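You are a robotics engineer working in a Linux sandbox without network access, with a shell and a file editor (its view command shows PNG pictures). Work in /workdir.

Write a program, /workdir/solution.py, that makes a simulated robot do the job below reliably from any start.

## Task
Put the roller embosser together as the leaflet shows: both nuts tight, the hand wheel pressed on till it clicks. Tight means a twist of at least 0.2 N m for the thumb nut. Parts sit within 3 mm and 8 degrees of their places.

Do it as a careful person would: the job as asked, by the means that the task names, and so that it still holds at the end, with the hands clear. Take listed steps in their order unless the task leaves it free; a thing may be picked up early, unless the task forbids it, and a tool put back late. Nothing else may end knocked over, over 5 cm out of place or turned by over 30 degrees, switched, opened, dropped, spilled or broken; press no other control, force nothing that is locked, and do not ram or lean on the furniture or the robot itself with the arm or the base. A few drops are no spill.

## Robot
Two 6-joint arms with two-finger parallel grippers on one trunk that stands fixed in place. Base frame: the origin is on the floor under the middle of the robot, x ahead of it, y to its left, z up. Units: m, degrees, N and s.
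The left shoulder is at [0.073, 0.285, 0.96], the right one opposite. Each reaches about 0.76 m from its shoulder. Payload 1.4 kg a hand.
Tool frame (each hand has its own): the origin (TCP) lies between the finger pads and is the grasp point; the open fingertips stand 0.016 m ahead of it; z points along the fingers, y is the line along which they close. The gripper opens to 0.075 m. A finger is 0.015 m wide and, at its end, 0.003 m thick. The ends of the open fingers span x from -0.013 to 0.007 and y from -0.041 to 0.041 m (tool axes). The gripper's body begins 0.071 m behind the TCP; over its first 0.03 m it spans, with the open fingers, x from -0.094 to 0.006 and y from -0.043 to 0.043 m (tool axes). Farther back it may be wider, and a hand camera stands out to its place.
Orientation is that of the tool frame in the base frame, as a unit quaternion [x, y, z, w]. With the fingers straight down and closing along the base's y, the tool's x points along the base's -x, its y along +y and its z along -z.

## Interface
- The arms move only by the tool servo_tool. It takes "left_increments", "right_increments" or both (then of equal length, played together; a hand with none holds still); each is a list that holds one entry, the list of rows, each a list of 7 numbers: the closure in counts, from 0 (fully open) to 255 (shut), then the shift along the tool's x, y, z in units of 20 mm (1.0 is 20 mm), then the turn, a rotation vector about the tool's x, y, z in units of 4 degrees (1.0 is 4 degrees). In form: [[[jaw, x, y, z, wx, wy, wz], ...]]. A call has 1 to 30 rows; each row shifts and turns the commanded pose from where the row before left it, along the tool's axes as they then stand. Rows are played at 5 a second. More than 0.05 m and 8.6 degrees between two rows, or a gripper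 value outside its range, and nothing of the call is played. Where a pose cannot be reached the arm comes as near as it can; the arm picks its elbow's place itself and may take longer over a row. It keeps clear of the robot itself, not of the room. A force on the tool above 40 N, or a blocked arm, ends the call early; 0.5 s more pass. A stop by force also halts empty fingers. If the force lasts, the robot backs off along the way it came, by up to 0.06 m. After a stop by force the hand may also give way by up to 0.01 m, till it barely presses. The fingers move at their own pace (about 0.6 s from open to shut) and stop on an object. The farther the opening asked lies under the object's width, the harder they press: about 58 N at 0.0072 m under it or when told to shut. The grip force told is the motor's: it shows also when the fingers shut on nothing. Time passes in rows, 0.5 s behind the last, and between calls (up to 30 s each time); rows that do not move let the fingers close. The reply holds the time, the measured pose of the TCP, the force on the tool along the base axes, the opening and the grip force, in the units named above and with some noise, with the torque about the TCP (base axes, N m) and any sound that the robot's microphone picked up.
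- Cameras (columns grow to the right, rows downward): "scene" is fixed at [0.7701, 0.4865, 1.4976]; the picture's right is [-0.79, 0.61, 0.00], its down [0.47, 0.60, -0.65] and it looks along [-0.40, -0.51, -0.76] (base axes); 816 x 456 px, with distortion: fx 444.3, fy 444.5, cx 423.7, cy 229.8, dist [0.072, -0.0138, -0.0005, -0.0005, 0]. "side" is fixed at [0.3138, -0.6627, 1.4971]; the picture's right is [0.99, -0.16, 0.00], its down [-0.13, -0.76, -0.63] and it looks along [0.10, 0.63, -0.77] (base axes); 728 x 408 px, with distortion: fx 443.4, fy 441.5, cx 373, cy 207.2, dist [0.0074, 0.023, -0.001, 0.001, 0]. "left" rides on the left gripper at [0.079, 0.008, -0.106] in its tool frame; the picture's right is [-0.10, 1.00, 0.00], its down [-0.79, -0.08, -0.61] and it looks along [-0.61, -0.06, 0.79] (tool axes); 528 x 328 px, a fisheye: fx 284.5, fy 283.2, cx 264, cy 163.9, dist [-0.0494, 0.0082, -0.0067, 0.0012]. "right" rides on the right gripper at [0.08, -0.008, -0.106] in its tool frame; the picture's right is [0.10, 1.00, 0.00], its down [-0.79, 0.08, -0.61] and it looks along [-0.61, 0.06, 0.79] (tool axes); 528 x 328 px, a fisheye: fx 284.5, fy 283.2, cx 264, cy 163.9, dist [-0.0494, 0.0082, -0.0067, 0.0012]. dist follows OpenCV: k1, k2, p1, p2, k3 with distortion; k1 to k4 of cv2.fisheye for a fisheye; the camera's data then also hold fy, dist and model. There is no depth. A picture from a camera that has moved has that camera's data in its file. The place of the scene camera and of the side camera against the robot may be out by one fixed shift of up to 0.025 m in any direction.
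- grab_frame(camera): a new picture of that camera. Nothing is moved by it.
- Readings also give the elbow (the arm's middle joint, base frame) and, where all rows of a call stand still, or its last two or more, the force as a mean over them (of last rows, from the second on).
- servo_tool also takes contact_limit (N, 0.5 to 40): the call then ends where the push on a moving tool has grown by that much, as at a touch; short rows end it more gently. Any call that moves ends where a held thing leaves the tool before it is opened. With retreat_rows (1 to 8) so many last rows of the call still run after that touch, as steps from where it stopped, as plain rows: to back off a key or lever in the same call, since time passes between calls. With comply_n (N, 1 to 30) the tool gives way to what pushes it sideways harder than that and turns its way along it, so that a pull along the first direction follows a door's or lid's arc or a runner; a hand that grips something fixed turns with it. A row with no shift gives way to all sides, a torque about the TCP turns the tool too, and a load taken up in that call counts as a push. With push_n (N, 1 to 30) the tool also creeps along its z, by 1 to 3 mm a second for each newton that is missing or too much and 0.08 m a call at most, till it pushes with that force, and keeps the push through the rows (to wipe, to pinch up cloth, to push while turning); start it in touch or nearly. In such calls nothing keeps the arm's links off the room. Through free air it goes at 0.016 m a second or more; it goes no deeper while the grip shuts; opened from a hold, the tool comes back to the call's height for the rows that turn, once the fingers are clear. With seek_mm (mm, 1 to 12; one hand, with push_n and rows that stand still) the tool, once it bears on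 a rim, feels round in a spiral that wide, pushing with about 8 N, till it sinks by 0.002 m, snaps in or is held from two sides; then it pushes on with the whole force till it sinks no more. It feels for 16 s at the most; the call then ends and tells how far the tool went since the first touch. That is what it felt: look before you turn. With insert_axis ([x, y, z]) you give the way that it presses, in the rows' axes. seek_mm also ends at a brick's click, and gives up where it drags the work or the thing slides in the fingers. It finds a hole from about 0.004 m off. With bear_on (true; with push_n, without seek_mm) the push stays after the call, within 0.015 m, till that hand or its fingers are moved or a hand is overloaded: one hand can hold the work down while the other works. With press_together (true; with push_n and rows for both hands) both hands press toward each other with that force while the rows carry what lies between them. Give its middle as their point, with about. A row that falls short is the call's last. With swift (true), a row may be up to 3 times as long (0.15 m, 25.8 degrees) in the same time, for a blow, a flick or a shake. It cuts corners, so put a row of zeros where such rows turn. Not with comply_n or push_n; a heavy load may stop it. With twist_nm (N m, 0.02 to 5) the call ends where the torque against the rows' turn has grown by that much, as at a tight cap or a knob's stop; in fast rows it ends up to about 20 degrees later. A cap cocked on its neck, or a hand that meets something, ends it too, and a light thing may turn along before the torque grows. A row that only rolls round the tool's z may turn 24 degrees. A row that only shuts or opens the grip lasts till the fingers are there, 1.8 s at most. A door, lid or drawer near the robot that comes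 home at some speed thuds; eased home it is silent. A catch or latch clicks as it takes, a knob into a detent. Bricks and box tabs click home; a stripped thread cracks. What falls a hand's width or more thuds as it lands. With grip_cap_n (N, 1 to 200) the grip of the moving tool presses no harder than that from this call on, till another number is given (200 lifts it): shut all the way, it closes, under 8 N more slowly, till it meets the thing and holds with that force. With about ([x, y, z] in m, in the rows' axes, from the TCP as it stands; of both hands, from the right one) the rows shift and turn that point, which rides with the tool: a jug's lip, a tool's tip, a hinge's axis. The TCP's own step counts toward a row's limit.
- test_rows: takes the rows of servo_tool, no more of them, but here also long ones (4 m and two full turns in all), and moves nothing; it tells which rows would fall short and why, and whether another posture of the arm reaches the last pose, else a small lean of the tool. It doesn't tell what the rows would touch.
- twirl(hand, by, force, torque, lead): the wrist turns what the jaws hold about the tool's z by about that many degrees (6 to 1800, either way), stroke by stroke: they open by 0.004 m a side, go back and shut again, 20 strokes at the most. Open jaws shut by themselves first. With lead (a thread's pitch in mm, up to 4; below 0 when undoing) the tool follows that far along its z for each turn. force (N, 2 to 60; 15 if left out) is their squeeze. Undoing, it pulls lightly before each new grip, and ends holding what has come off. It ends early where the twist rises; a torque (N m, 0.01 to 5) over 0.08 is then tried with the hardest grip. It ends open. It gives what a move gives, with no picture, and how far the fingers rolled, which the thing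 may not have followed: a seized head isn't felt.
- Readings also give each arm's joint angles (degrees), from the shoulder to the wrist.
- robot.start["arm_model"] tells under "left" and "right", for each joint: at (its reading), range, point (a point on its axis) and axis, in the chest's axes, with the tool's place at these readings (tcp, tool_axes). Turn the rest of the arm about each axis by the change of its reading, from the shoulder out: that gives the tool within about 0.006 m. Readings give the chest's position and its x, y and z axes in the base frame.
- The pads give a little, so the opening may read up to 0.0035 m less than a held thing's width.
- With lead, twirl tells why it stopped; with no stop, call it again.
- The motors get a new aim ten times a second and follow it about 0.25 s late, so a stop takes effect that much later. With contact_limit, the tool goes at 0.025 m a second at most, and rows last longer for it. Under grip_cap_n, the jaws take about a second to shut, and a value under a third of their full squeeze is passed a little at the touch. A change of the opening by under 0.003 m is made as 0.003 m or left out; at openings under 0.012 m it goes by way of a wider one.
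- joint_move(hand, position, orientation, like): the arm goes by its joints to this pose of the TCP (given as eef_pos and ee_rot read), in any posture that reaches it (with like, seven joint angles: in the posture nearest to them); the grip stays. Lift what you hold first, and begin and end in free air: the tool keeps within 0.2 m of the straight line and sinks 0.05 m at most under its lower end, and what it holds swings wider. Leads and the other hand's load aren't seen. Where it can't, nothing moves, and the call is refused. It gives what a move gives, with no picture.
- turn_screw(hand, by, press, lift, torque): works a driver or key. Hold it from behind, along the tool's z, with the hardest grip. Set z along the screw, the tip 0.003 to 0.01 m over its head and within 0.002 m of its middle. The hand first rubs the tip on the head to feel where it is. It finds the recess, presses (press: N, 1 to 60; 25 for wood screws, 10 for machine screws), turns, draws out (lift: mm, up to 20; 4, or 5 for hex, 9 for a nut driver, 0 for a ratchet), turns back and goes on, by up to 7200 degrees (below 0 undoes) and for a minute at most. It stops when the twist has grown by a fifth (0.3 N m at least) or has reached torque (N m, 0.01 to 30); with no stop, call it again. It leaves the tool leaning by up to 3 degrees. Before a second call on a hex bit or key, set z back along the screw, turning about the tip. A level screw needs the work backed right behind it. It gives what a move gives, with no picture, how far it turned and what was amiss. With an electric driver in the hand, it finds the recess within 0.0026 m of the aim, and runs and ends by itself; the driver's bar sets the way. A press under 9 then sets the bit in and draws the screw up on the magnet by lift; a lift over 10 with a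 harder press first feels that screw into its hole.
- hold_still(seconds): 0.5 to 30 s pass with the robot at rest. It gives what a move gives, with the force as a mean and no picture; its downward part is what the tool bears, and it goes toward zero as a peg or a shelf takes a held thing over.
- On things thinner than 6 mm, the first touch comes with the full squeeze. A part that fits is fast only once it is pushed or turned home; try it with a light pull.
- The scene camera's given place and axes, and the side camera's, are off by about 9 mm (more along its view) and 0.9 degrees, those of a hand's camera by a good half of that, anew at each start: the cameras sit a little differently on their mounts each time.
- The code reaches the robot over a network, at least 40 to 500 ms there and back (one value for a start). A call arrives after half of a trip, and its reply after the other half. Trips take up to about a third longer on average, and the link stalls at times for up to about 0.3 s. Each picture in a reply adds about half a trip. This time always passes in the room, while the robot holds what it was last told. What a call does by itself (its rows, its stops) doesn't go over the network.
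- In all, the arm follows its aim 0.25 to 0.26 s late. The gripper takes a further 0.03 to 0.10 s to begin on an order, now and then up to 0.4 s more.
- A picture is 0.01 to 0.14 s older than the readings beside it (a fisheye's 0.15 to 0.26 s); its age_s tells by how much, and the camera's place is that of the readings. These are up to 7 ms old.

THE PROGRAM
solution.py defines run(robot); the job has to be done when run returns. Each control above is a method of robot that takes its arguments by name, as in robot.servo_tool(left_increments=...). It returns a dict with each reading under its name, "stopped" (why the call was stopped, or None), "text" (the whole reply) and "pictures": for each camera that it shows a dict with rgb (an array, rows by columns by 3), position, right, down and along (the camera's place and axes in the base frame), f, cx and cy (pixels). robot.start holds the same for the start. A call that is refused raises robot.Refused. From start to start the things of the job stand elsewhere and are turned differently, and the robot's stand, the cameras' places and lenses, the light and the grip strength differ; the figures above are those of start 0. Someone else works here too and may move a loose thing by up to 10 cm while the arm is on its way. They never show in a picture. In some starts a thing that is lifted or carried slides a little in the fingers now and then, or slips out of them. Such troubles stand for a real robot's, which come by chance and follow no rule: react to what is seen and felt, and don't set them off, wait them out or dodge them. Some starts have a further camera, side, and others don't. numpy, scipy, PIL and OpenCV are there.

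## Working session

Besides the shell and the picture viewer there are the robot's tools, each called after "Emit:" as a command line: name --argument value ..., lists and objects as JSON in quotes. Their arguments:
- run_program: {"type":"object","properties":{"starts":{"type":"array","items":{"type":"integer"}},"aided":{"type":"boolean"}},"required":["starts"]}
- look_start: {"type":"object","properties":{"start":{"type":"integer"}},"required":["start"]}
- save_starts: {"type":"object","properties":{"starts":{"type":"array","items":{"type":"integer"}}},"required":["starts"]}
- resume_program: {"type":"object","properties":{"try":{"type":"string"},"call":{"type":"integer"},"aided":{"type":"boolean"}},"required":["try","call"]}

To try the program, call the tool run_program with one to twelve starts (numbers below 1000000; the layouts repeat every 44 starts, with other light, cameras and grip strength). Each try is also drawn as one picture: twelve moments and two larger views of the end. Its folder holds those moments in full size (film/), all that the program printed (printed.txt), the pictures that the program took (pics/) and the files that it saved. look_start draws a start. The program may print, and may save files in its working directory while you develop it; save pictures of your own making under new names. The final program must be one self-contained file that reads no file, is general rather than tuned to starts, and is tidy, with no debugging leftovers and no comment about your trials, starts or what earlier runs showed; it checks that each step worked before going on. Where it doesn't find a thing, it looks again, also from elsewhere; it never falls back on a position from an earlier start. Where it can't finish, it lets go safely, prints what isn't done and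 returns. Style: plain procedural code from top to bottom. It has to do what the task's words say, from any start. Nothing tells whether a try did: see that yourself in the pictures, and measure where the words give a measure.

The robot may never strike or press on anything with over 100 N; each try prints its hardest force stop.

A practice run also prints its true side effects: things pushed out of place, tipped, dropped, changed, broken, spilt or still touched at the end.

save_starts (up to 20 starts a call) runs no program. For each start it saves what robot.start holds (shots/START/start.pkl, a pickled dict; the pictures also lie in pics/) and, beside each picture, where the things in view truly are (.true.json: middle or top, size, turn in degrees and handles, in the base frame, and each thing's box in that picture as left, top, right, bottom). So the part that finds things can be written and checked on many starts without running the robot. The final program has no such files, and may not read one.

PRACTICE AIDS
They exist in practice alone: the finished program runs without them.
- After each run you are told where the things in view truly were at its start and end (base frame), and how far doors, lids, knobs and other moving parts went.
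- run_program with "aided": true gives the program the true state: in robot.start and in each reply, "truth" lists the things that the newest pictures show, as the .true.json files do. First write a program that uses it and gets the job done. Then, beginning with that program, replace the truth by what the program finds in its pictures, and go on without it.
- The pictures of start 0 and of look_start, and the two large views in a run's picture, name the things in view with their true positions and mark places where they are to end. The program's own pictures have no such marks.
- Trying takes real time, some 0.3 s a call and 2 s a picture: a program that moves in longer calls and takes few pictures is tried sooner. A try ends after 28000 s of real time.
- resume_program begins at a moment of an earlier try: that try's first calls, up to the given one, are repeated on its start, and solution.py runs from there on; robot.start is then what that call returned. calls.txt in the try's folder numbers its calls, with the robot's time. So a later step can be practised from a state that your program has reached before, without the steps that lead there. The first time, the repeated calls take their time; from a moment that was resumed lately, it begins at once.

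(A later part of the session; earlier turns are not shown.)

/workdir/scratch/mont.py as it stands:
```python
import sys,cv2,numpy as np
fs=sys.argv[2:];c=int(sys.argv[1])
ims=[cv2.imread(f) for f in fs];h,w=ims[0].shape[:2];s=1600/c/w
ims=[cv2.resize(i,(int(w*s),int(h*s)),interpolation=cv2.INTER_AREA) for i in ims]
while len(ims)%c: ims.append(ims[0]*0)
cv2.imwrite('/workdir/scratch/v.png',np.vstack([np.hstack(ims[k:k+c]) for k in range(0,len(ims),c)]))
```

```bash
cd /workdir; cat src/k_plan.py
```

```text
# ---------------------------------------------------------------- planning how to take a part and where to put it

def seat(kind, name, y, z, x=0.0, turned=np.eye(4)):
    return {"kind": kind, "name": name, "pose": shift(x * MM, y * MM, z * MM) @ turned}


def pair(kind, name, z, turned=np.eye(4)):
    return [seat(kind, name, AXIS_Y, z, x, turned) for x in (-SLOT_X, SLOT_X)]


# The parts' places in the frame, in the leaflet's order.
SEATS = (pair("half", "lower half bearing", SILL + 7) + [seat("rubber", "rubber roller", AXIS_Y, SILL + 14)]
         + pair("double", "double bearing", SILL + 29) + [seat("flower", "flower roller", AXIS_Y, SILL + 44)]
         + pair("half", "upper half bearing", SILL + 51, turn(X, 180)) + pair("pad", "spring pad", SILL + 64)
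         + [seat("bridge", "top bridge", AXIS_Y, POST_TOP + 3)]
         + [seat("nut", "thumb nut", AXIS_Y + s * STUD_Y, POST_TOP + 11, s * SLOT_X) for s in (-1, 1)]
         + [seat("feed", "feed plate", FEED_Y, FEED_TOP + 5.5), seat("wheel", "hand wheel", AXIS_Y, SILL + 14, 104)])
SLIDERS = ("half", "double", "pad")
SMALL = SLIDERS + ("nut",)
HALF_TURNS = [np.eye(4), turn(Z, 180)]
ALL_HALF_TURNS = HALF_TURNS + [turn(X, 180), turn(Y, 180)]
ROLLS = [turn(X, angle) for angle in range(0, 360, 10)]
# The turns after which a part is the same as before.
SYMMETRIES = {"half": HALF_TURNS, "double": ALL_HALF_TURNS, "pad": ALL_HALF_TURNS, "bridge": HALF_TURNS, "feed": HALF_TURNS,
              "rubber": ROLLS, "flower": ROLLS, "wheel": ROLLS,
              "nut": [turn(Z, angle) @ turn(X, over) for angle in range(0, 360, 15) for over in (0, 180)]}
LOOK_ALIKES = dict(SYMMETRIES, wheel=[roll @ half for roll in ROLLS for half in HALF_TURNS])


def patch(*boxes):
    """Points a millimetre apart on flat boxes."""
    return np.vstack([np.stack(np.meshgrid(*[spaced(*sorted(span), 1) for span in np.reshape(box, (3, 2))]), -1).reshape(-1, 3) for box in boxes])


def pinches(axis, width, lobes, anchors, depths, least, angles=range(0, 360, 10), extra=0.0):
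    """Grasps across an axis, with an anchor so far before the TCP, whose fingers cover the least area (mm2) of each lobe."""
    closing, first, found = np.eye(3)[axis], Z if axis < 2 else X, []
    for angle in angles:
        along = -spin(np.radians(angle) * closing) @ first
        for sign in (1, -1):
            axes = np.transpose([np.cross(sign * closing, along), sign * closing, along])
            for anchor in anchors:
                for aside, depth in [(aside, depth) for aside in (0, -4) for depth in depths]:
                    tcp = anchor - axes @ (aside, 0, depth)
                    x, _, z = np.transpose((np.vstack(lobes) - tcp) @ axes)
                    covered = (z < 14.5) & (x < 5.5) & (x > np.interp(-z, -FINGER[:, 0], FINGER[:, 1]) + 1)
                    area = min(part.sum() for part in np.split(covered, len(lobes)))
                    if area >= least:
                        cost = extra + 12 * np.sqrt(least / area) + 0.3 * abs(aside) + 0.08 * np.linalg.norm(anchor)
                        found.append((pose(axes, tcp * MM), width * MM, cost, axis))
    return found


def slider_grasps(height, upper, lower):
    top, middle = height / 2, [np.zeros(3)]
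    face = patch((0, 0, -5.5, 5.5, lower - top, top - upper), *[(0, 0, t * 5.5, t * 16, -top, top) for t in (-1, 1)])
    depths = (5, 9, 12, 15, 19) if height > 20 else (5, 8, 10, 11.5, 13, 14.5)
    return (pinches(0, 19, [face], middle, depths, 40)
            + pinches(1, 32, [patch((s * 6.5, s * 9.5, 0, 0, -top, top)) for s in (-1, 1)], middle, depths, 5, extra=8)
            + [grasp for s in (-1, 1) for grasp in pinches(1, 32, [patch((s * 6.5, s * 9.5, 0, 0, -top, top))], [s * 8 * X], (6, 10), 22, extra=30)]
            + pinches(2, height, [patch((-9.5, 9.5, t * 5.5, t * 11, 0, 0)) for t in (-1, 1)], middle, (5, 8, 10), 8, extra=5))


def make_grasps(kind):
    """The grasps of a kind of part: poses of the tool in its frame, widths, costs and closing axes."""
    from_above, middle = range(-50, 51, 10), [np.zeros(3)]
    if kind in SLIDERS:
        found = slider_grasps(*{"half": (14, 5, 0), "double": (30, 5, 5), "pad": (12, 0, 0)}[kind])
    elif kind in ROLLERS:
        found = pinches(1, 30, [patch((-49, 49, 0, 0, -1.5, 1.5))], np.outer((0, -15, 15, -28, 28), X), (8.5, 10.5), 30, from_above)
    elif kind == "bridge":
        found = pinches(1, 24, [patch((-66, 66, 0, 0, -3, 3))], np.outer((0, -25, 25, -50, 50), X), (9, 11, 12.5, 14, 14.7, 15.5), 10, from_above)
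        found += pinches(0, 24, [patch((80, 80, 13, 30, -3, 3))], [np.array([80, 22.5, 0])], (11, 12.5, 14), 15, from_above, 30)
        found += pinches(0, 24, [patch((80, 80, -13, -30, -3, 3))], [np.array([80, -22.5, 0])], (11, 12.5, 14), 15, from_above, 30)
    elif kind == "feed":
        found = pinches(1, 44, [patch((-66, 66, 0, 0, -5.5, -1.5))], np.outer((0, -20, 20), X) - 3.5 * Z, (8, 10, 12), 25, from_above)
        found += pinches(0, 3, [patch((48.5, 48.5, -22, 22, -1.5, 5.5))], np.outer((-12, 12), Y) + (48.5, 0, 2), (11, 12.5, 14), 20, from_above)
    elif kind == "nut":
        found = pinches(1, 26, [patch((-1.5, 1.5, 0, 0, -5, 5))], middle, (9, 11, 12, 13.5), 12, range(-90, 91, 10))
        found += pinches(2, 10, [patch((-9, 9, -9, 9, 0, 0))], middle, (10, 14), 40, [90], 5)
    else:
        found = pinches(1, 48, [patch((-7, 7, 0, 0, -1.5, 1.5))], middle, (5, 9, 12, 14), 16, range(-60, 61, 10))
        found += pinches(0, 14, [patch((0, 0, -17, 17, -17, 17))], middle, (10, 18), 60, [0], 5)
    return dict(zip(("poses", "widths", "costs", "axes"), map(np.array, zip(*found))))


def rise_past(pieces, points, direction, margin):
    """How far the points have to move in a direction to be past the convex pieces, grown by the margin, for good."""
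    planes, starts = np.vstack(pieces), np.cumsum([0] + [len(piece) for piece in pieces[:-1]])
    slope = planes[:, :3] @ direction
    slope[np.abs(slope) < 1e-6] = 1e-6
    where = (margin - planes[:, 3:] - planes[:, :3] @ points.T) / slope[:, None]
    leave = np.minimum.reduceat(np.where(slope[:, None] > 0, where, np.inf), starts)
    enter = np.maximum.reduceat(np.where(slope[:, None] < 0, where, -np.inf), starts)
    return leave[enter < leave].max(initial=-1.0)


def needed_rise(tool, opening, things, direction, margin):
    """How far the gripper has to be drawn back in a direction to be clear of the things from there on."""
    gripper, rises = gripper_shape(opening), [-1.0]
    for thing in things:
        local = inverse(thing["pose"]) @ tool
        points, corners, way = apply(local, gripper["points"]), thing["shape"]["corners"], direction @ thing["pose"][:3, :3]
        low, high = corners.min(0) - 0.03, corners.max(0) + 0.03
        near = ((points > low) & (points < high)).all(1)
        if near.any():
            rises.append(rise_past(thing["shape"]["pieces"], points[near], way, margin))
            if thing["kind"] not in ("ground", "leaflet", "stand"):
                edges = apply(inverse(local), thing["shape"]["points"][::2])
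                rises.append(rise_past(gripper["pieces"], edges[np.abs(edges[:, 1]) < 0.07], -direction @ tool[:3, :3], margin))
    return max(rises)


# The gripper's outermost points: those of a finger, which move with it, and those of the body and the camera.
FINGER_POINTS = np.array([(6, 0, 16), (-4.7, 0, 16), (6, 2.6, 16), (-4.7, 2.6, 16), (-13.2, 2, 8), (-12, 8, -12), (-45, 7, -26), (-94, 10, -42)]) * MM
BODY_POINTS = np.array([(x, y, z) for x, half_width, z in ((-96, 48, -56), (8, 48, -56), (98, 22, -92)) for y in (-half_width, 0, half_width)]) * MM
LEAST_GAP = {"bridge": 0.2 * MM, "nut": 0.8 * MM}
# How far a part may be left to fall or slide into its place, and onto the mat.
MOST_DROP, MOST_DROP_ON_MAT = {"half": 18 * MM, "double": 12 * MM, "pad": 6 * MM, "rubber": 3 * MM, "flower": 3 * MM}, 5 * MM
REGRASP_COST = 45
# The last stretch to a grasp runs along the fingers.
APPROACH = 0.018
# Turns of the tool against a grasp (degrees). A part squares itself in closing fingers, and falls flat where it is let go tipped.
SQUARE = [(0, 0, 0)]
ASKEW = [(a, 0, b) for a in (0, 12, -12, 24, -24) for b in (0, 12, -12, 24, -24)]
TIPPED = [(0, a, 0) for a in (0, 12, -12, 24, -24)]


def outer_points(tools, openings):
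    """For each tool pose and opening, the gripper's outermost points."""
    finger = FINGER_POINTS + np.multiply.outer(openings, Y / 2)[:, None]
    points = np.hstack([finger, finger * (1, -1, 1), np.tile(BODY_POINTS, (len(tools), 1, 1))])
    return points @ tools[:, :3, :3].transpose(0, 2, 1) + tools[:, None, :3, 3]


def touching(points, things):
    """Which sets of points have one inside one of the things."""
    found = np.zeros(len(points), bool)
    if len(points):
        low, high = points.min((0, 1)), points.max((0, 1))
        for thing in things:
            corners = apply(thing["pose"], thing["shape"]["corners"])
            if (corners.min(0) < high).all() and (corners.max(0) > low).all():
                near = ((points > corners.min(0)) & (points < corners.max(0))).all(2) & ~found[:, None]
                found[np.nonzero(near)[0][distance_to(thing["shape"]["pieces"], apply(inverse(thing["pose"]), points[near])) < 0]] = True
    return found


def reach_costs(cell, tools, delicate=False):
    """For each arm and tool pose, a cost that grows with the tilt, near the joints' ends and where the arm has failed before."""
    costs, tilts = [], np.degrees(np.arccos(np.clip(-tools[:, 2, 2], -1, 1)))
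    for arm in cell["arms"]:
        room = joint_room(arm, tools)
        close = np.maximum(0.15 - np.hypot(*(tools[:, :2, 3] - arm["shoulder"][:2]).T), 0)
        roll = np.abs(np.degrees(joints_at(arm, tools)[:, 4:])) @ (0.05, 0.03)
        failures = sum((np.linalg.norm(tools[:, :2, 3] - one[:2, 3], axis=1) < 0.03) & ((tools[:, :3, :3] * one[:3, :3]).sum((1, 2)) > 2.88)
                       for one in arm["shunned"])
        costs.append(np.where(room > 0, 0.2 * np.maximum(9 - room, 0) ** 2 + 1000 * close + roll + 25 * failures, np.inf))
    return np.array(costs) + 0.005 * tilts ** 2 + 0.02 * delicate * np.maximum(tilts - 15, 0) ** 2


def hover_pose(tool):
    return shift(z=0.022) @ tool @ shift(z=-APPROACH)


def obstacles(cell, thing):
    """What the hand has to keep clear of when it handles a part. The leaflet can only stand behind a small part."""
    behind = apply(inverse(cell["mat"]["pose"]) @ thing["pose"], thing["shape"]["corners"])[:, 0].max() - LEAFLET_ON_MAT[0, 3]
    leaflet = make_thing("leaflet", cell["mat"]["pose"] @ shift(max(behind, 0) * (thing["kind"] in SMALL)) @ LEAFLET_ON_MAT)
    return [other for other in cell["things"] + [cell["rests"], cell["rim"], leaflet] if other is not thing]


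def station(cell, thing, where, role, skews=SQUARE):
    """A pose where a part is taken, laid down or seated, with the costs of that by arm, variant (symmetry and skew) and grasp."""
    kind = thing["kind"]
    if kind not in cell["grasps"]:
        cell["grasps"][kind] = make_grasps(kind)
    grasps, symmetries = cell["grasps"][kind], np.array(SYMMETRIES[kind] * len(skews))
    skews = np.repeat(skews, len(SYMMETRIES[kind]), axis=0)
    turns = np.array([nudged(np.eye(4), np.r_[0, 0, 0, np.radians(skew)], 0.01 * Z) for skew in skews])
    poses, sizes = where @ symmetries, np.linalg.norm(skews, axis=1)
    usable = np.einsum("vi,gij,vj->vg", poses[:, 2, :3], grasps["poses"][:, :3, :3], turns[:, :3, 2]) < -0.55
    if role == "seat":
        usable &= grasps["axes"] == (0 if kind in SLIDERS + ("feed",) else 1)
    variant, grasp = np.nonzero(usable)
    tools = poses[variant] @ grasps["poses"][grasp] @ turns[variant]
    drops = {"take": 0 * sizes, "lay": MOST_DROP_ON_MAT + 0.2 * MM * sizes, "seat": 0 * sizes + MOST_DROP.get(kind, 0)}[role]
    points = outer_points(tools, grasps["widths"][grasp] + 5 * MM) + drops[variant, None, None] * Z
    free = ~touching(points, [cell["ground"], STAND] + obstacles(cell, thing))
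    costs = np.full((2,) + usable.shape, np.inf, np.float32)
    costs[:, variant[free], grasp[free]] = reach_costs(cell, tools[free], role == "seat" and kind in SMALL) + grasps["costs"][grasp[free]] / 2 + sizes[variant[free]]
    return {"role": role, "poses": poses, "symmetries": symmetries, "turns": turns, "sizes": sizes, "drops": drops,
            "costs": costs, "best": costs.min(1), "checked": {}}


def check_grasp(cell, thing, place, variant, grasp):
    """Raises the cost of a grasp at a station by what stands in its way, and notes how it is done. Returns the rise in cost."""
    kind, grasps, others = thing["kind"], cell["grasps"][thing["kind"]], obstacles(cell, thing)
    tool, width = place["poses"][variant] @ grasps["poses"][grasp] @ place["turns"][variant], grasps["widths"][grasp]
    held, rise, extra = tool @ inverse(grasps["poses"][grasp]), 0.0, np.inf
    way = cell["frame"]["pose"][:3, 0] if (kind, place["role"]) == ("wheel", "seat") else Z
    if place["role"] == "take":
        for side, margin, cost in ((7, 3, 0), (4.5, 2, 6), (3, 0.8, 20)):
            opening = min(width + (2 * side + 0.45 * place["sizes"][variant]) * MM, 0.074)
            if (needed_rise(tool, opening, [cell["ground"]], Z, LEAST_GAP.get(kind, 1.2 * MM)) <= 0
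                    and needed_rise(tool, opening, others, -tool[:3, 2], margin * MM) <= 0):
                eye = apply(hover_pose(tool), cell["arms"][0]["mount"][:3, 3] * (1, 0, 1))
                extra = cost + 40 * blocked(STAND["shape"]["pieces"], thing["pose"][None, :3, 3] - 0.015 * X, eye)[0]
                break
    else:
        opening = width + (5 if place["role"] == "seat" else 12) * MM
        rise = max(needed_rise(tool, opening, others + [cell["ground"]], way, 1.5 * MM), needed_rise(tool, width, others, way, 1.5 * MM), 0)
        if place["role"] == "lay":
            rise = max(rise, cell["mat"]["pose"][2, 3] - apply(held, thing["shape"]["corners"])[:, 2].min())
        if rise <= place["drops"][variant]:
            extra = 700 * rise
    passed = (tool, tool @ shift(z=-APPROACH) if place["role"] == "take" else shift(*0.055 * way[:2]) @ tool)
    if extra < np.inf and any(needed_rise(one, opening, [STAND], Z, 0.01) > 0 for one in passed):
        extra = np.inf
    place["checked"][variant, grasp] = {"opening": opening, "rise": rise, "held": held, "pose": place["poses"][variant],
                                        "symmetry": place["symmetries"][variant], "skew": place["turns"][variant]}
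    place["costs"][:, variant, grasp] += extra
    place["best"][:, grasp] = place["costs"][:, :, grasp].min(1)
    return extra


def cheapest_way(start, stages, goal):
    """The cheapest series of moves from the start by way of up to two stages: its cost, and for each move its ends, arm and grasp."""
    arriving, onward = [goal["best"]], []
    if stages:
        laying, taking = [np.array([stage[end]["best"] for stage in stages]) for end in (0, 1)]
        for _ in range(2):
            onward.append((taking + arriving[-1]).min((1, 2)) + REGRASP_COST)
            arriving.append((laying + onward[-1][:, None, None]).min(0))
    totals = [(start["best"] + table).min() for table in arriving]
    moves, here = [], start
    for level in range(int(np.argmin(totals)), -1, -1):
        arm, grasp = np.unravel_index((here["best"] + arriving[level]).argmin(), here["best"].shape)
        there, following = stages[np.argmin(laying[:, arm, grasp] + onward[level - 1])] if level else (goal, None)
        moves.append((here, there, arm, grasp))
        here = following
    return min(totals), moves


def first_move(cell, thing, start, stages, goal, bound=np.inf):
    """The first move on the cheapest way all of whose grasps are free of obstacles, or None if that costs more than the bound."""
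    for _ in range(1500):
        cost, moves = cheapest_way(start, stages, goal)
        if cost >= bound:
            break
        ends = [(place, place["costs"][arm, :, grasp].argmin(), grasp) for here, there, arm, grasp in moves for place in (here, there)]
        if not any(end[1:] not in end[0]["checked"] and check_grasp(cell, thing, *end) > 2 for end in ends):
            (_, there, arm, grasp), grasps = moves[0], cell["grasps"][thing["kind"]]
            taking, release = [place["checked"][variant, grasp] for place, variant, _ in ends[:2]]
            return {"cost": cost, "moves": len(moves), "thing": thing, "arm": cell["arms"][arm], "final": there["role"] == "seat", "release": release,
                    "grasp": grasps["poses"][grasp], "width": grasps["widths"][grasp], **{key: taking[key] for key in ("opening", "symmetry", "skew")}}
    return None


def room_on_mat(cell, things):
    """For each spot of the grid, how far it is from the things; tall things count as nearer."""
    room = np.full(GRID.shape[:2], np.inf)
    for thing in things:
        points = apply(inverse(cell["mat"]["pose"]) @ thing["pose"], thing["shape"]["skin"])
        for height in (-1, 0.02, 0.04, 0.08):
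            free = np.ones(GRID.shape[:2], np.uint8)
            free[grid_places(points[points[:, 2] > height])] = 0
            room = np.minimum(room, 4 * MM * cv2.distanceTransform(free, cv2.DIST_L2, 5) - 0.6 * max(height, 0))
    return room


def grid_places(points):
    """The rows and columns of the grid's spots nearest to points given on the mat."""
    places = ((points[..., :2] - GRID[0, 0, :2]) / (4 * MM)).round().astype(int)
    return tuple(np.moveaxis(np.clip(places, 0, np.array(GRID.shape[:2]) - 1), -1, 0))


def useful_lies(kind):
    """The ways of lying from which a part can go on toward its place."""
    return [lie for lie, _ in LIES[kind] if lie is UPRIGHT or kind == "half" and lie is not ON_END]


def resting_places(cell, thing, lies, avoid=()):
    """Poses in which the part can lie on the mat: for each lie, heading and arm, one that it reaches well and that has room round it."""
    kind, mat, found = thing["kind"], cell["mat"]["pose"], []
    room = room_on_mat(cell, cell["things"] + [cell["rests"]] + list(avoid))
    spots = GRID[::3, ::3][(np.abs(GRID[::3, ::3, :2]) < (MAT_HALF - 30) * MM).all(2)]
    distances = [np.abs(np.linalg.norm((apply(mat, spots) - arm["shoulder"])[:, :2], axis=1) - 0.31) for arm in cell["arms"]]
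    for lie in lies:
        for yaw in range(0, 360 if kind == "wheel" or lie is ON_SIDE else 180, 20):
            outline_points = spots[:, None] + apply(turn(Z, yaw) @ lie, thing["shape"]["points"][::12])
            crowding = 4 * np.maximum(0.03 - room[grid_places(outline_points)].min(1), 0)
            crowding += 2 * np.maximum(np.abs(outline_points[..., :2]) - MAT_HALF * MM, 0).max((1, 2))
            for distance in distances:
                best = np.argmin(distance + crowding + (crowding > 0.1))
                found.append(resting(cell, kind, mat @ shift(*spots[best]) @ turn(Z, yaw) @ lie))
    return found


def plan_move(cell, things, where):
    """The next move of whichever of the parts is most easily brought to a pose in the frame, or None."""
    kind, best = things[0]["kind"], None
    goal, useful, every = station(cell, things[0], where, "seat"), useful_lies(kind), [lie for lie, _ in LIES[kind]]
    for taking, lies, laying, good_enough in ((SQUARE, [], None, 55), (ASKEW, [], None, 70), (ASKEW, useful, SQUARE, 130),
                                              (ASKEW, useful, TIPPED, 260), (ASKEW, every, TIPPED, np.inf)):
        places = resting_places(cell, things[0], lies) if lies and kind not in ROLLERS else []
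        stages = [(station(cell, things[0], place, "lay", laying if kind in SMALL else SQUARE), station(cell, things[0], place, "take")) for place in places]
        for thing in things:
            start = station(cell, thing, thing["pose"], "take", taking if kind in SMALL + ("bridge",) else SQUARE)
            best = first_move(cell, thing, start, stages, goal, best["cost"] if best else np.inf) or best
        if best and best["cost"] < good_enough:
            break
    return best


def plan_aside(cell, thing, avoid):
    """A move of a part to a free spot that is clear of the things to be avoided, or None."""
    kind, best = thing["kind"], None
    start = station(cell, thing, thing["pose"], "take", ASKEW if kind in SMALL else SQUARE)
    for lies in (useful_lies(kind), [lie for lie, _ in LIES[kind]]):
        for place in [] if best else resting_places(cell, thing, lies, avoid):
            goal = station(cell, thing, place, "lay", TIPPED if kind in SMALL else SQUARE)
            best = first_move(cell, thing, start, [], goal, best["cost"] if best else np.inf) or best
    return best
```

```bash
cd /workdir; cat src/j_survey.py; grep -n "LIES\|def orientations" -A3 src/g_detect.py | head -80
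```

```text
# ---------------------------------------------------------------- surveying the table

NEARLY_SHUT = 0.014
SURVEY_SPOTS = {"left": [(-50, 270), (140, 330), (80, 60), (-110, 60)],
                "right": [(-110, -80), (60, -170), (-70, -270), (150, -400), (20, -440), (-120, -430)]}


def raised_views(cell, swing):
    """A view from each hand, drawn in and swung outward by so many degrees."""
    ways = []
    for arm in cell["arms"]:
        arm["asked"] = NEARLY_SHUT
        way = through_joints(arm, park_joints(arm, swing))
        ways.append((arm, way + way[-1:]))
    play(cell, ways)
    return [take_view(cell, arm) for arm in cell["arms"]]


def first_views(cell):
    """The pictures of the start, and more till they tell how the cameras sit and where the mat is."""
    views = [make_view(arm, cell["robot"].start["pictures"][arm["hand"]], arm["opening"]) for arm in cell["arms"]]
    for swing in (20, 0, 35, -10):
        views += raised_views(cell, swing)
        for arm in cell["arms"]:
            own = [view for view in views if view["arm"] is arm]
            find_mount(arm, own)
            find_white(arm, own)
        cell["mat"] = find_mat(views)
        if cell["mat"]:
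            return views
    raise Trouble("the mat with the kit was not found")


def view_of(cell, arm, spot, distance, aside=0):
    park(cell, other_arm(cell, arm))
    if not arm["held"]:
        arm["asked"] = NEARLY_SHUT
    travel(cell, arm, viewpoint(cell, arm, spot, distance, aside)[0])
    return take_view(cell, arm)


def tour(cell, arm, aside=0):
    return [view_of(cell, arm, apply(cell["mat"]["pose"], (x * MM, y * MM, 0)), 0.29, aside) for x, y in SURVEY_SPOTS[arm["hand"]]]


def best_viewer(cell, spot):
    return min((arm for arm in cell["arms"] if not arm["held"]), key=lambda arm: np.linalg.norm(spot - arm["shoulder"]))


def fit_camera(view, things, others, reaches, enough):
    """Fits a view's camera and copies of the things in it, searching more widely unless they match well enough. Returns the copies."""
    start, best = view["camera"], None
    for width in (1, 2.5):
        view["camera"], copies = start, [dict(thing) for thing in things]
        search_camera(view, copies, copies + others, spread_of(2 * MM * width, 0.5 * width))
        adjust([view], copies, reaches, copies + others, CAMERA_SPREAD * width ** 1.5)
        match = sum(thing["seen"] * thing["support"] for thing in copies) / sum(thing["seen"] for thing in copies)
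        if not best or match > best[0] + 0.1:
            best = match, view["camera"], copies
        if match > enough:
            break
    view["match"], view["camera"], copies = best
    return copies


def align(cell, view, doubted=None):
    """Fits a view's camera to the mat and to the parts that lie where they are known to."""
    known = [thing for thing in cell["things"] if thing is not doubted and not (thing["seat"] and doubted is cell["frame"])
             and np.linalg.norm(thing["pose"][:3, 3] - view["camera"][:3, 3]) < 0.33 + thing["shape"]["radius"]]
    fit_camera(view, [dict(thing, spread=spread_of(0.7 * MM, 0.5)) for thing in [cell["mat"]] + known], [], (3, 3, 2), 0.5)
    view["arm"]["beyond"] = gap(true_tool(view["arm"], view["read"]), view["camera"] @ inverse(view["arm"]["mount"]))


def prepare(cell, view):
    align(cell, view)
    study_colours(cell, view)
    return view


def missing(cell, kind):
    return COUNTS[kind] - sum(thing["kind"] == kind for thing in cell["things"])


def accept(cell, views, thing):
    """Adds a part to those known, if it is borne out and in no other's place. Returns whether it did."""
    if not thing or not borne_out(thing) or thing["colour"] < -0.55 and thing["distinct"] < 0.22:
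        return False
    if any(overlap(thing, other) for other in cell["things"]):
        return False
    if thing["distinct"] < 0.25 and any(np.linalg.norm(place - thing["pose"][:3, 3]) < 0.025 for place in cell["mirages"]):
        return False
    if thing["kind"] in ("flower", "wheel") and thing["pose"][:3, 0] @ (cell["mat"]["pose"][:3, 1] - 2 * Z) > 0:
        thing["pose"] = thing["pose"] @ turn(Z, 180)
    cell["things"].append(thing)
    for view in views:
        cover(view, thing["shape"]["pieces"], thing["pose"], thing["shape"]["radius"])
    return True


def find_parts(cell, views, kind, closer_looks=0):
    """Finds the missing parts of a kind in the views, taking so many closer views of places that are in doubt."""
    images, small = [evidence(view, kind) for view in views], SHAPES[kind]["radius"] < 0.04
    for place, turns in likely_places(cell, views, images, kind, 2 * missing(cell, kind) + 3):
        taken = any(distance_to(thing["shape"]["pieces"], apply(inverse(thing["pose"]), place + 0.01 * Z)[None])[0] < 0.006 for thing in cell["things"])
        if missing(cell, kind) and not taken:
            if closer_looks > 0:
                views.append(prepare(cell, view_of(cell, best_viewer(cell, place), place, 0.19 if small else 0.25, 30)))
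                images.append(evidence(views[-1], kind))
            thing = fit_at(cell, views, images, kind, place, turns, cell["things"], 0.02 if kind == "double" else 0.008)
            if not accept(cell, views, thing) and closer_looks > 0 and small and thing and thing["colour"] > -0.2:
                accept(cell, views, fit_at(cell, views, images, kind, place, propped(turns), cell["things"]))
            closer_looks -= 1


def fit_together(cell, views):
    """Fits the mat, the parts, the cameras and the arms' errors to each other."""
    mat, things = cell["mat"], cell["things"]
    mat["spread"] = spread_of(4 * MM, (0.001, 0.001, 2))
    for thing in things:
        level = np.abs(thing["pose"][2, :3]).max() > np.cos(np.radians(0.5)) and thing["kind"] != "bridge"
        thing["spread"] = spread_of(4 * MM, (0.1, 0.1, 4) if level else 4)
    for arm in cell["arms"]:
        arm["error"] = usual_error(arm)
    adjust(views, [mat] + things, (4, 4, 3, 2, 2, 2), things, CAMERA_SPREAD, cell["arms"])
    cell.update({kind: make_thing(kind, mat["pose"]) for kind in ("ground", "rests", "rim")})
    cell["leaflet"] = make_thing("leaflet", mat["pose"] @ LEAFLET_ON_MAT)


def study_views(cell, views):
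    for arm in cell["arms"]:
        find_white(arm, [view for view in views if view["arm"] is arm])
    cell["mat"] = find_mat(views)
    align_with_mat(views, cell["mat"], cell["arms"])
    fit_together(cell, views)
    for view in views:
        study_colours(cell, view)
    for kind in COUNTS:
        find_parts(cell, views, kind)
        if kind in ("frame", "feed", "half", "nut"):
            for view in views:
                align(cell, view)
            fit_together(cell, views)
    for arm in cell["arms"]:
        arm["error weights"] = 0.5 * (arm["fit weights"] + arm["error weights"])


def survey(cell):
    """Finds the mat and the parts, and learns by how much each arm's readings are out."""
    views = first_views(cell)
    for arm in cell["arms"]:
        views += tour(cell, arm)
    study_views(cell, views)
    for kind in COUNTS:
        if missing(cell, kind):
            find_parts(cell, views, kind, 3)
    cell["frame"] = the_frame(cell)


def the_frame(cell, near=None):
    """The frame among the known things; if it is missing, it is looked for."""
    if missing(cell, "frame"):
        search(cell, "frame", near)
    if missing(cell, "frame"):
        raise Trouble("the frame was not found")
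    return next(thing for thing in cell["things"] if thing["kind"] == "frame")


def loose_parts(cell):
    return [thing for thing in cell["things"] if thing["kind"] != "frame" and not thing["seat"]]


def among(thing, things):
    return any(other is thing for other in things)


def forget(cell, thing):
    cell["things"] = [other for other in cell["things"] if other is not thing]


def find_again(cell, views, kind):
    """Finds the missing parts of a kind in the views, and first those that the views show to have been moved."""
    moved = []
    for thing in loose_parts(cell):
        guess = make_thing(thing["kind"], thing["pose"], spread_of(MM, 1))
        nearest = sorted(views, key=lambda view: apart(view["camera"], thing["pose"])[0])[:3]
        adjust(nearest, [guess], (3, 2, 2), [other for other in cell["things"] if other is not thing])
        if guess["seen"] > 150 and guess["support"] < 0.8 * LEAST_SUPPORT[thing["kind"]]:
            forget(cell, thing)
            moved.append(thing["kind"])
    for view in views:
        study_colours(cell, view)
    for one in COUNTS:
        if one == kind or one in moved:
            find_parts(cell, views, one)


def search(cell, kind, near=None):
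    """Looks for a missing part: round the place where it was, then over the whole table, each time from other sides."""
    for aside in (0, 40, -40):
        views = []
        if near is not None:
            views += [prepare(cell, view_of(cell, best_viewer(cell, near), near + offset * Y, 0.3, aside)) for offset in (0.04, -0.04)]
            find_again(cell, views, kind)
        if missing(cell, kind):
            views += [prepare(cell, view) for arm in cell["arms"] if not arm["held"] for view in tour(cell, arm, aside)]
            find_again(cell, views, kind)
        if missing(cell, kind):
            find_parts(cell, views, kind, 4)
        if not missing(cell, kind):
            return
        cell["mirages"] = []
14:LIES = {"half": [(UPRIGHT, 180), (turn(X, 180), 180), (ON_SIDE, 360), (ON_END, 360)],
15-        "double": [(UPRIGHT, 180), (ON_SIDE, 180), (ON_END, 180)], "pad": [(UPRIGHT, 180), (ON_SIDE, 180), (ON_END, 180)],
16-        "nut": [(UPRIGHT, 1), (ON_END, 180)], "wheel": [(UPRIGHT, 180), (ON_SIDE, 1)],
17-        "frame": [(UPRIGHT, 360)], "rubber": [(UPRIGHT, 360)], "flower": [(UPRIGHT, 180)],
--
116:def orientations(kind):
117-    step = 15 if SHAPES[kind]["radius"] < 0.04 else 4
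118:    return [turn(Z, yaw) @ lie for lie, period in LIES[kind] for yaw in range(0, period, step)]
119-
120-
121-def likely_places(cell, views, images, kind, count):
```

```bash
cd /workdir; for f in runs/0[34]*_start*/log.txt; do if grep -q "SEARCHED wheel\|FORGET wheel" $f; then echo "== $f"; grep "SEARCHED wheel\|FORGET wheel\|PRESSED\|END" $f | cut -c1-170; fi; done; cd runs/041_start722;  python ../../scratch/mont.py 2 396_hover_nut.jpg 487_hover_nut.jpg 405_nut.jpg 493_nut.jpg
```

```text
== runs/039_start576/log.txt
[680] FORGET wheel [467.2  -30.43 893.56]
[684] SEARCHED wheel 0 t=1213 [(array([466., -16., 754.]), 90)] true [(array([466., -15., 756.]), 0)]
[684] FORGET wheel [465.88 -16.43 753.99]
[688] SEARCHED wheel 0 t=1220 [(array([466., -17., 754.]), 90)] true [(array([466., -15., 756.]), 0)]
[688] FORGET wheel [465.66 -16.54 754.37]
[692] SEARCHED wheel 0 t=1227 [(array([466., -16., 754.]), 90)] true [(array([466., -15., 756.]), 0)]
[692] FORGET wheel [465.81 -16.3  754.06]
[696] SEARCHED wheel 0 t=1235 [(array([466., -16., 754.]), 90)] true [(array([466., -15., 756.]), 0)]
[697] END t=1239 cpu 108
== runs/039_start581/log.txt
[682] FORGET wheel [485.77 -74.92 896.37]
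[686] SEARCHED wheel 0 t=959 [(array([ 522., -120.,  754.]), 90)] true [(array([ 523., -121.,  756.]), 180)]
[686] FORGET wheel [ 522.45 -120.32  754.33]
[690] SEARCHED wheel 0 t=964 [(array([ 522., -120.,  755.]), 90)] true [(array([ 523., -121.,  756.]), 180)]
[690] FORGET wheel [ 522.48 -120.4   754.5 ]
[694] SEARCHED wheel 0 t=971 [(array([ 522., -120.,  754.]), 90)] true [(array([ 523., -121.,  756.]), 180)]
[694] FORGET wheel [ 522.42 -120.35  754.39]
[698] SEARCHED wheel 0 t=977 [(array([ 523., -120.,  754.]), 90)] true [(array([ 523., -121.,  756.]), 180)]
[699] END t=980 cpu 59
== runs/039_start583/log.txt
[648] FORGET wheel [ 474.4 -138.3  796.3]
[652] SEARCHED wheel 0 t=937 [(array([ 476., -138.,  771.]), 0)] true [(array([ 474., -140.,  773.]), 90)]
[654] FORGET wheel [ 475.4  -137.65  771.49]
[658] SEARCHED wheel 0 t=948 [(array([ 476., -137.,  770.]), 0)] true [(array([ 475., -139.,  773.]), 90)]
[660] FORGET wheel [ 475.92 -137.13  771.27]
[664] SEARCHED wheel 0 t=959 [(array([ 476., -137.,  771.]), 0)] true [(array([ 476., -139.,  773.]), 90)]
[695] FORGET wheel [336.42 108.8  784.56]
[700] SEARCHED wheel 0 t=1007 [(array([671., 291., 761.]), 0)] true [(array([335., 110., 786.]), 90)]
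[702] FORGET wheel [668.86 292.07 761.66]
[761] SEARCHED wheel 0 t=1086 [(array([336., 108., 771.]), 0)] true []
[763] FORGET wheel [336.23 108.44 770.58]
[768] SEARCHED wheel 0 t=1103 [(array([673., 291., 762.]), 0)] true [(array([335., 110., 786.]), 90)]
[770] FORGET wheel [671.2  293.29 761.54]
[829] SEARCHED wheel 0 t=1183 [(array([336., 109., 771.]), 0)] true []
[831] FORGET wheel [336.32 108.87 770.58]
[836] SEARCHED wheel 0 t=1200 [(array([673., 291., 761.]), 0)] true [(array([335., 110., 786.]), 90)]
[838] FORGET wheel [690.22 278.05 761.55]
[897] SEARCHED wheel 0 t=1280 [(array([336., 110., 771.]), 0)] true []
[899] FORGET wheel [335.65 109.75 770.58]
[904] SEARCHED wheel 0 t=1297 [(array([676., 292., 761.]), 0)] true [(array([335., 110., 786.]), 90)]
[906] FORGET wheel [694.11 277.09 761.72]
[965] SEARCHED wheel 0 t=1376 [(array([336., 110., 771.]), 0)] true []
[967] FORGET wheel [335.78 110.14 770.58]
[972] SEARCHED wheel 0 t=1393 [(array([676., 292., 761.]), 0)] true [(array([335., 110., 786.]), 90)]
[974] FORGET wheel [693.5  277.28 761.57]
[1033] SEARCHED wheel 0 t=1472 [(array([336., 109., 771.]), 0)] true []
[1035] FORGET wheel [336.27 108.51 770.58]
[1040] SEARCHED wheel 0 t=1489 [(array([680., 292., 761.]), 0)] true [(array([335., 110., 786.]), 90)]
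[1042] FORGET wheel [695.97 278.51 761.65]
[1101] SEARCHED wheel 0 t=1570 [(array([336., 109., 771.]), 0)] true []
[1103] FORGET wheel [335.92 108.87 770.58]
[1108] SEARCHED wheel 0 t=1587 [(array([680., 292., 761.]), 0)] true [(array([335., 110., 786.]), 90)]
[1109] END t=1591 cpu 157
== runs/039_start593/log.txt
[547] FORGET wheel [380.37 -47.46 896.8 ]
[551] SEARCHED wheel 0 t=940 [(array([383., -66., 771.]), 0)] true [(array([380., -65., 773.]), 90)]
[589] PRESSED True t=1008
[590] END t=1014 cpu 54
== runs/039_start599/log.txt
[355] FORGET wheel [ 375.38 -139.47  770.83]
[709] END t=1187 cpu 150
== runs/040_start623/log.txt
[536] FORGET wheel [355.76 117.17 784.98]
[569] SEARCHED wheel 0 t=850 [(array([375., 127., 772.]), 25)] true [(array([355., 121., 786.]), 90)]
[586] FORGET wheel [365.7  117.69 771.11]
[623] SEARCHED wheel 0 t=939 [(array([356., 118., 771.]), 0)] true [(array([353., 122., 786.]), 90)]
[626] FORGET wheel [359.44 108.61 771.03]
[663] SEARCHED wheel 0 t=1003 [(array([356., 118., 771.]), 0)] true [(array([353., 122., 786.]), 90)]
[666] FORGET wheel [364.67 111.06 771.01]
[671] SEARCHED wheel 0 t=1032 [(array([356., 116., 771.]), 0)] true [(array([353., 122., 786.]), 90)]
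[674] FORGET wheel [359.71 109.14 771.05]
[734] SEARCHED wheel 0 t=1125 [(array([356., 118., 771.]), 0)] true [(array([353., 122., 786.]), 90)]
[736] FORGET wheel [360.9  109.25 771.07]
[794] SEARCHED wheel 0 t=1214 [(array([356., 118., 771.]), 0)] true [(array([353., 122., 786.]), 90)]
[796] FORGET wheel [358.23 107.74 771.07]
[833] SEARCHED wheel 0 t=1276 [(array([356., 118., 771.]), 0)] true [(array([353., 122., 786.]), 90)]
[836] FORGET wheel [364.68 112.79 771.03]
[873] SEARCHED wheel 0 t=1343 [(array([356., 118., 771.]), 0)] true [(array([353., 122., 786.]), 90)]
[876] FORGET wheel [361.9  109.78 771.04]
[936] SEARCHED wheel 0 t=1438 [(array([356., 118., 771.]), 0)] true [(array([353., 122., 786.]), 90)]
[938] FORGET wheel [362.59 110.34 771.06]
[977] SEARCHED wheel 0 t=1504 [(array([356., 118., 771.]), 0)] true [(array([353., 122., 786.]), 90)]
[980] FORGET wheel [360.48 109.36 771.05]
[1017] SEARCHED wheel 0 t=1569 [(array([356., 118., 771.]), 0)] true [(array([353., 122., 786.]), 90)]
[1020] FORGET wheel [359.58 108.71 771.07]
[1057] SEARCHED wheel 0 t=1635 [(array([356., 118., 771.]), 0)] true [(array([353., 122., 786.]), 90)]
[1060] FORGET wheel [357.97 107.44 771.07]
[1097] SEARCHED wheel 0 t=1701 [(array([356., 118., 771.]), 0)] true [(array([353., 122., 786.]), 90)]
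[1100] FORGET wheel [360.39 109.19 771.04]
[1137] SEARCHED wheel 0 t=1767 [(array([356., 118., 771.]), 0)] true [(array([353., 122., 786.]), 90)]
[1140] FORGET wheel [361.38 109.6  771.03]
[1177] SEARCHED wheel 0 t=1831 [(array([356., 118., 771.]), 0)] true [(array([353., 122., 786.]), 90)]
[1178] END t=1835 cpu 285
== runs/040_start652/log.txt
[519] FORGET wheel [439.82 -47.11 774.08]
[524] SEARCHED wheel 0 t=816 [(array([441., -48., 774.]), 0)] true [(array([439., -50., 773.]), 90)]
[524] FORGET wheel [440.77 -48.   773.9 ]
[528] SEARCHED wheel 0 t=840 [(array([441., -48., 774.]), 0)] true [(array([439., -50., 773.]), 90)]
[528] FORGET wheel [441.01 -47.84 773.84]
[532] SEARCHED wheel 0 t=865 [(array([441., -48., 774.]), 0)] true [(array([439., -50., 773.]), 90)]
[533] END t=868 cpu 101
== runs/041_start722/log.txt
[394] FORGET wheel [435.62 -65.4  771.81]
[1039] END t=2026 cpu 94
```

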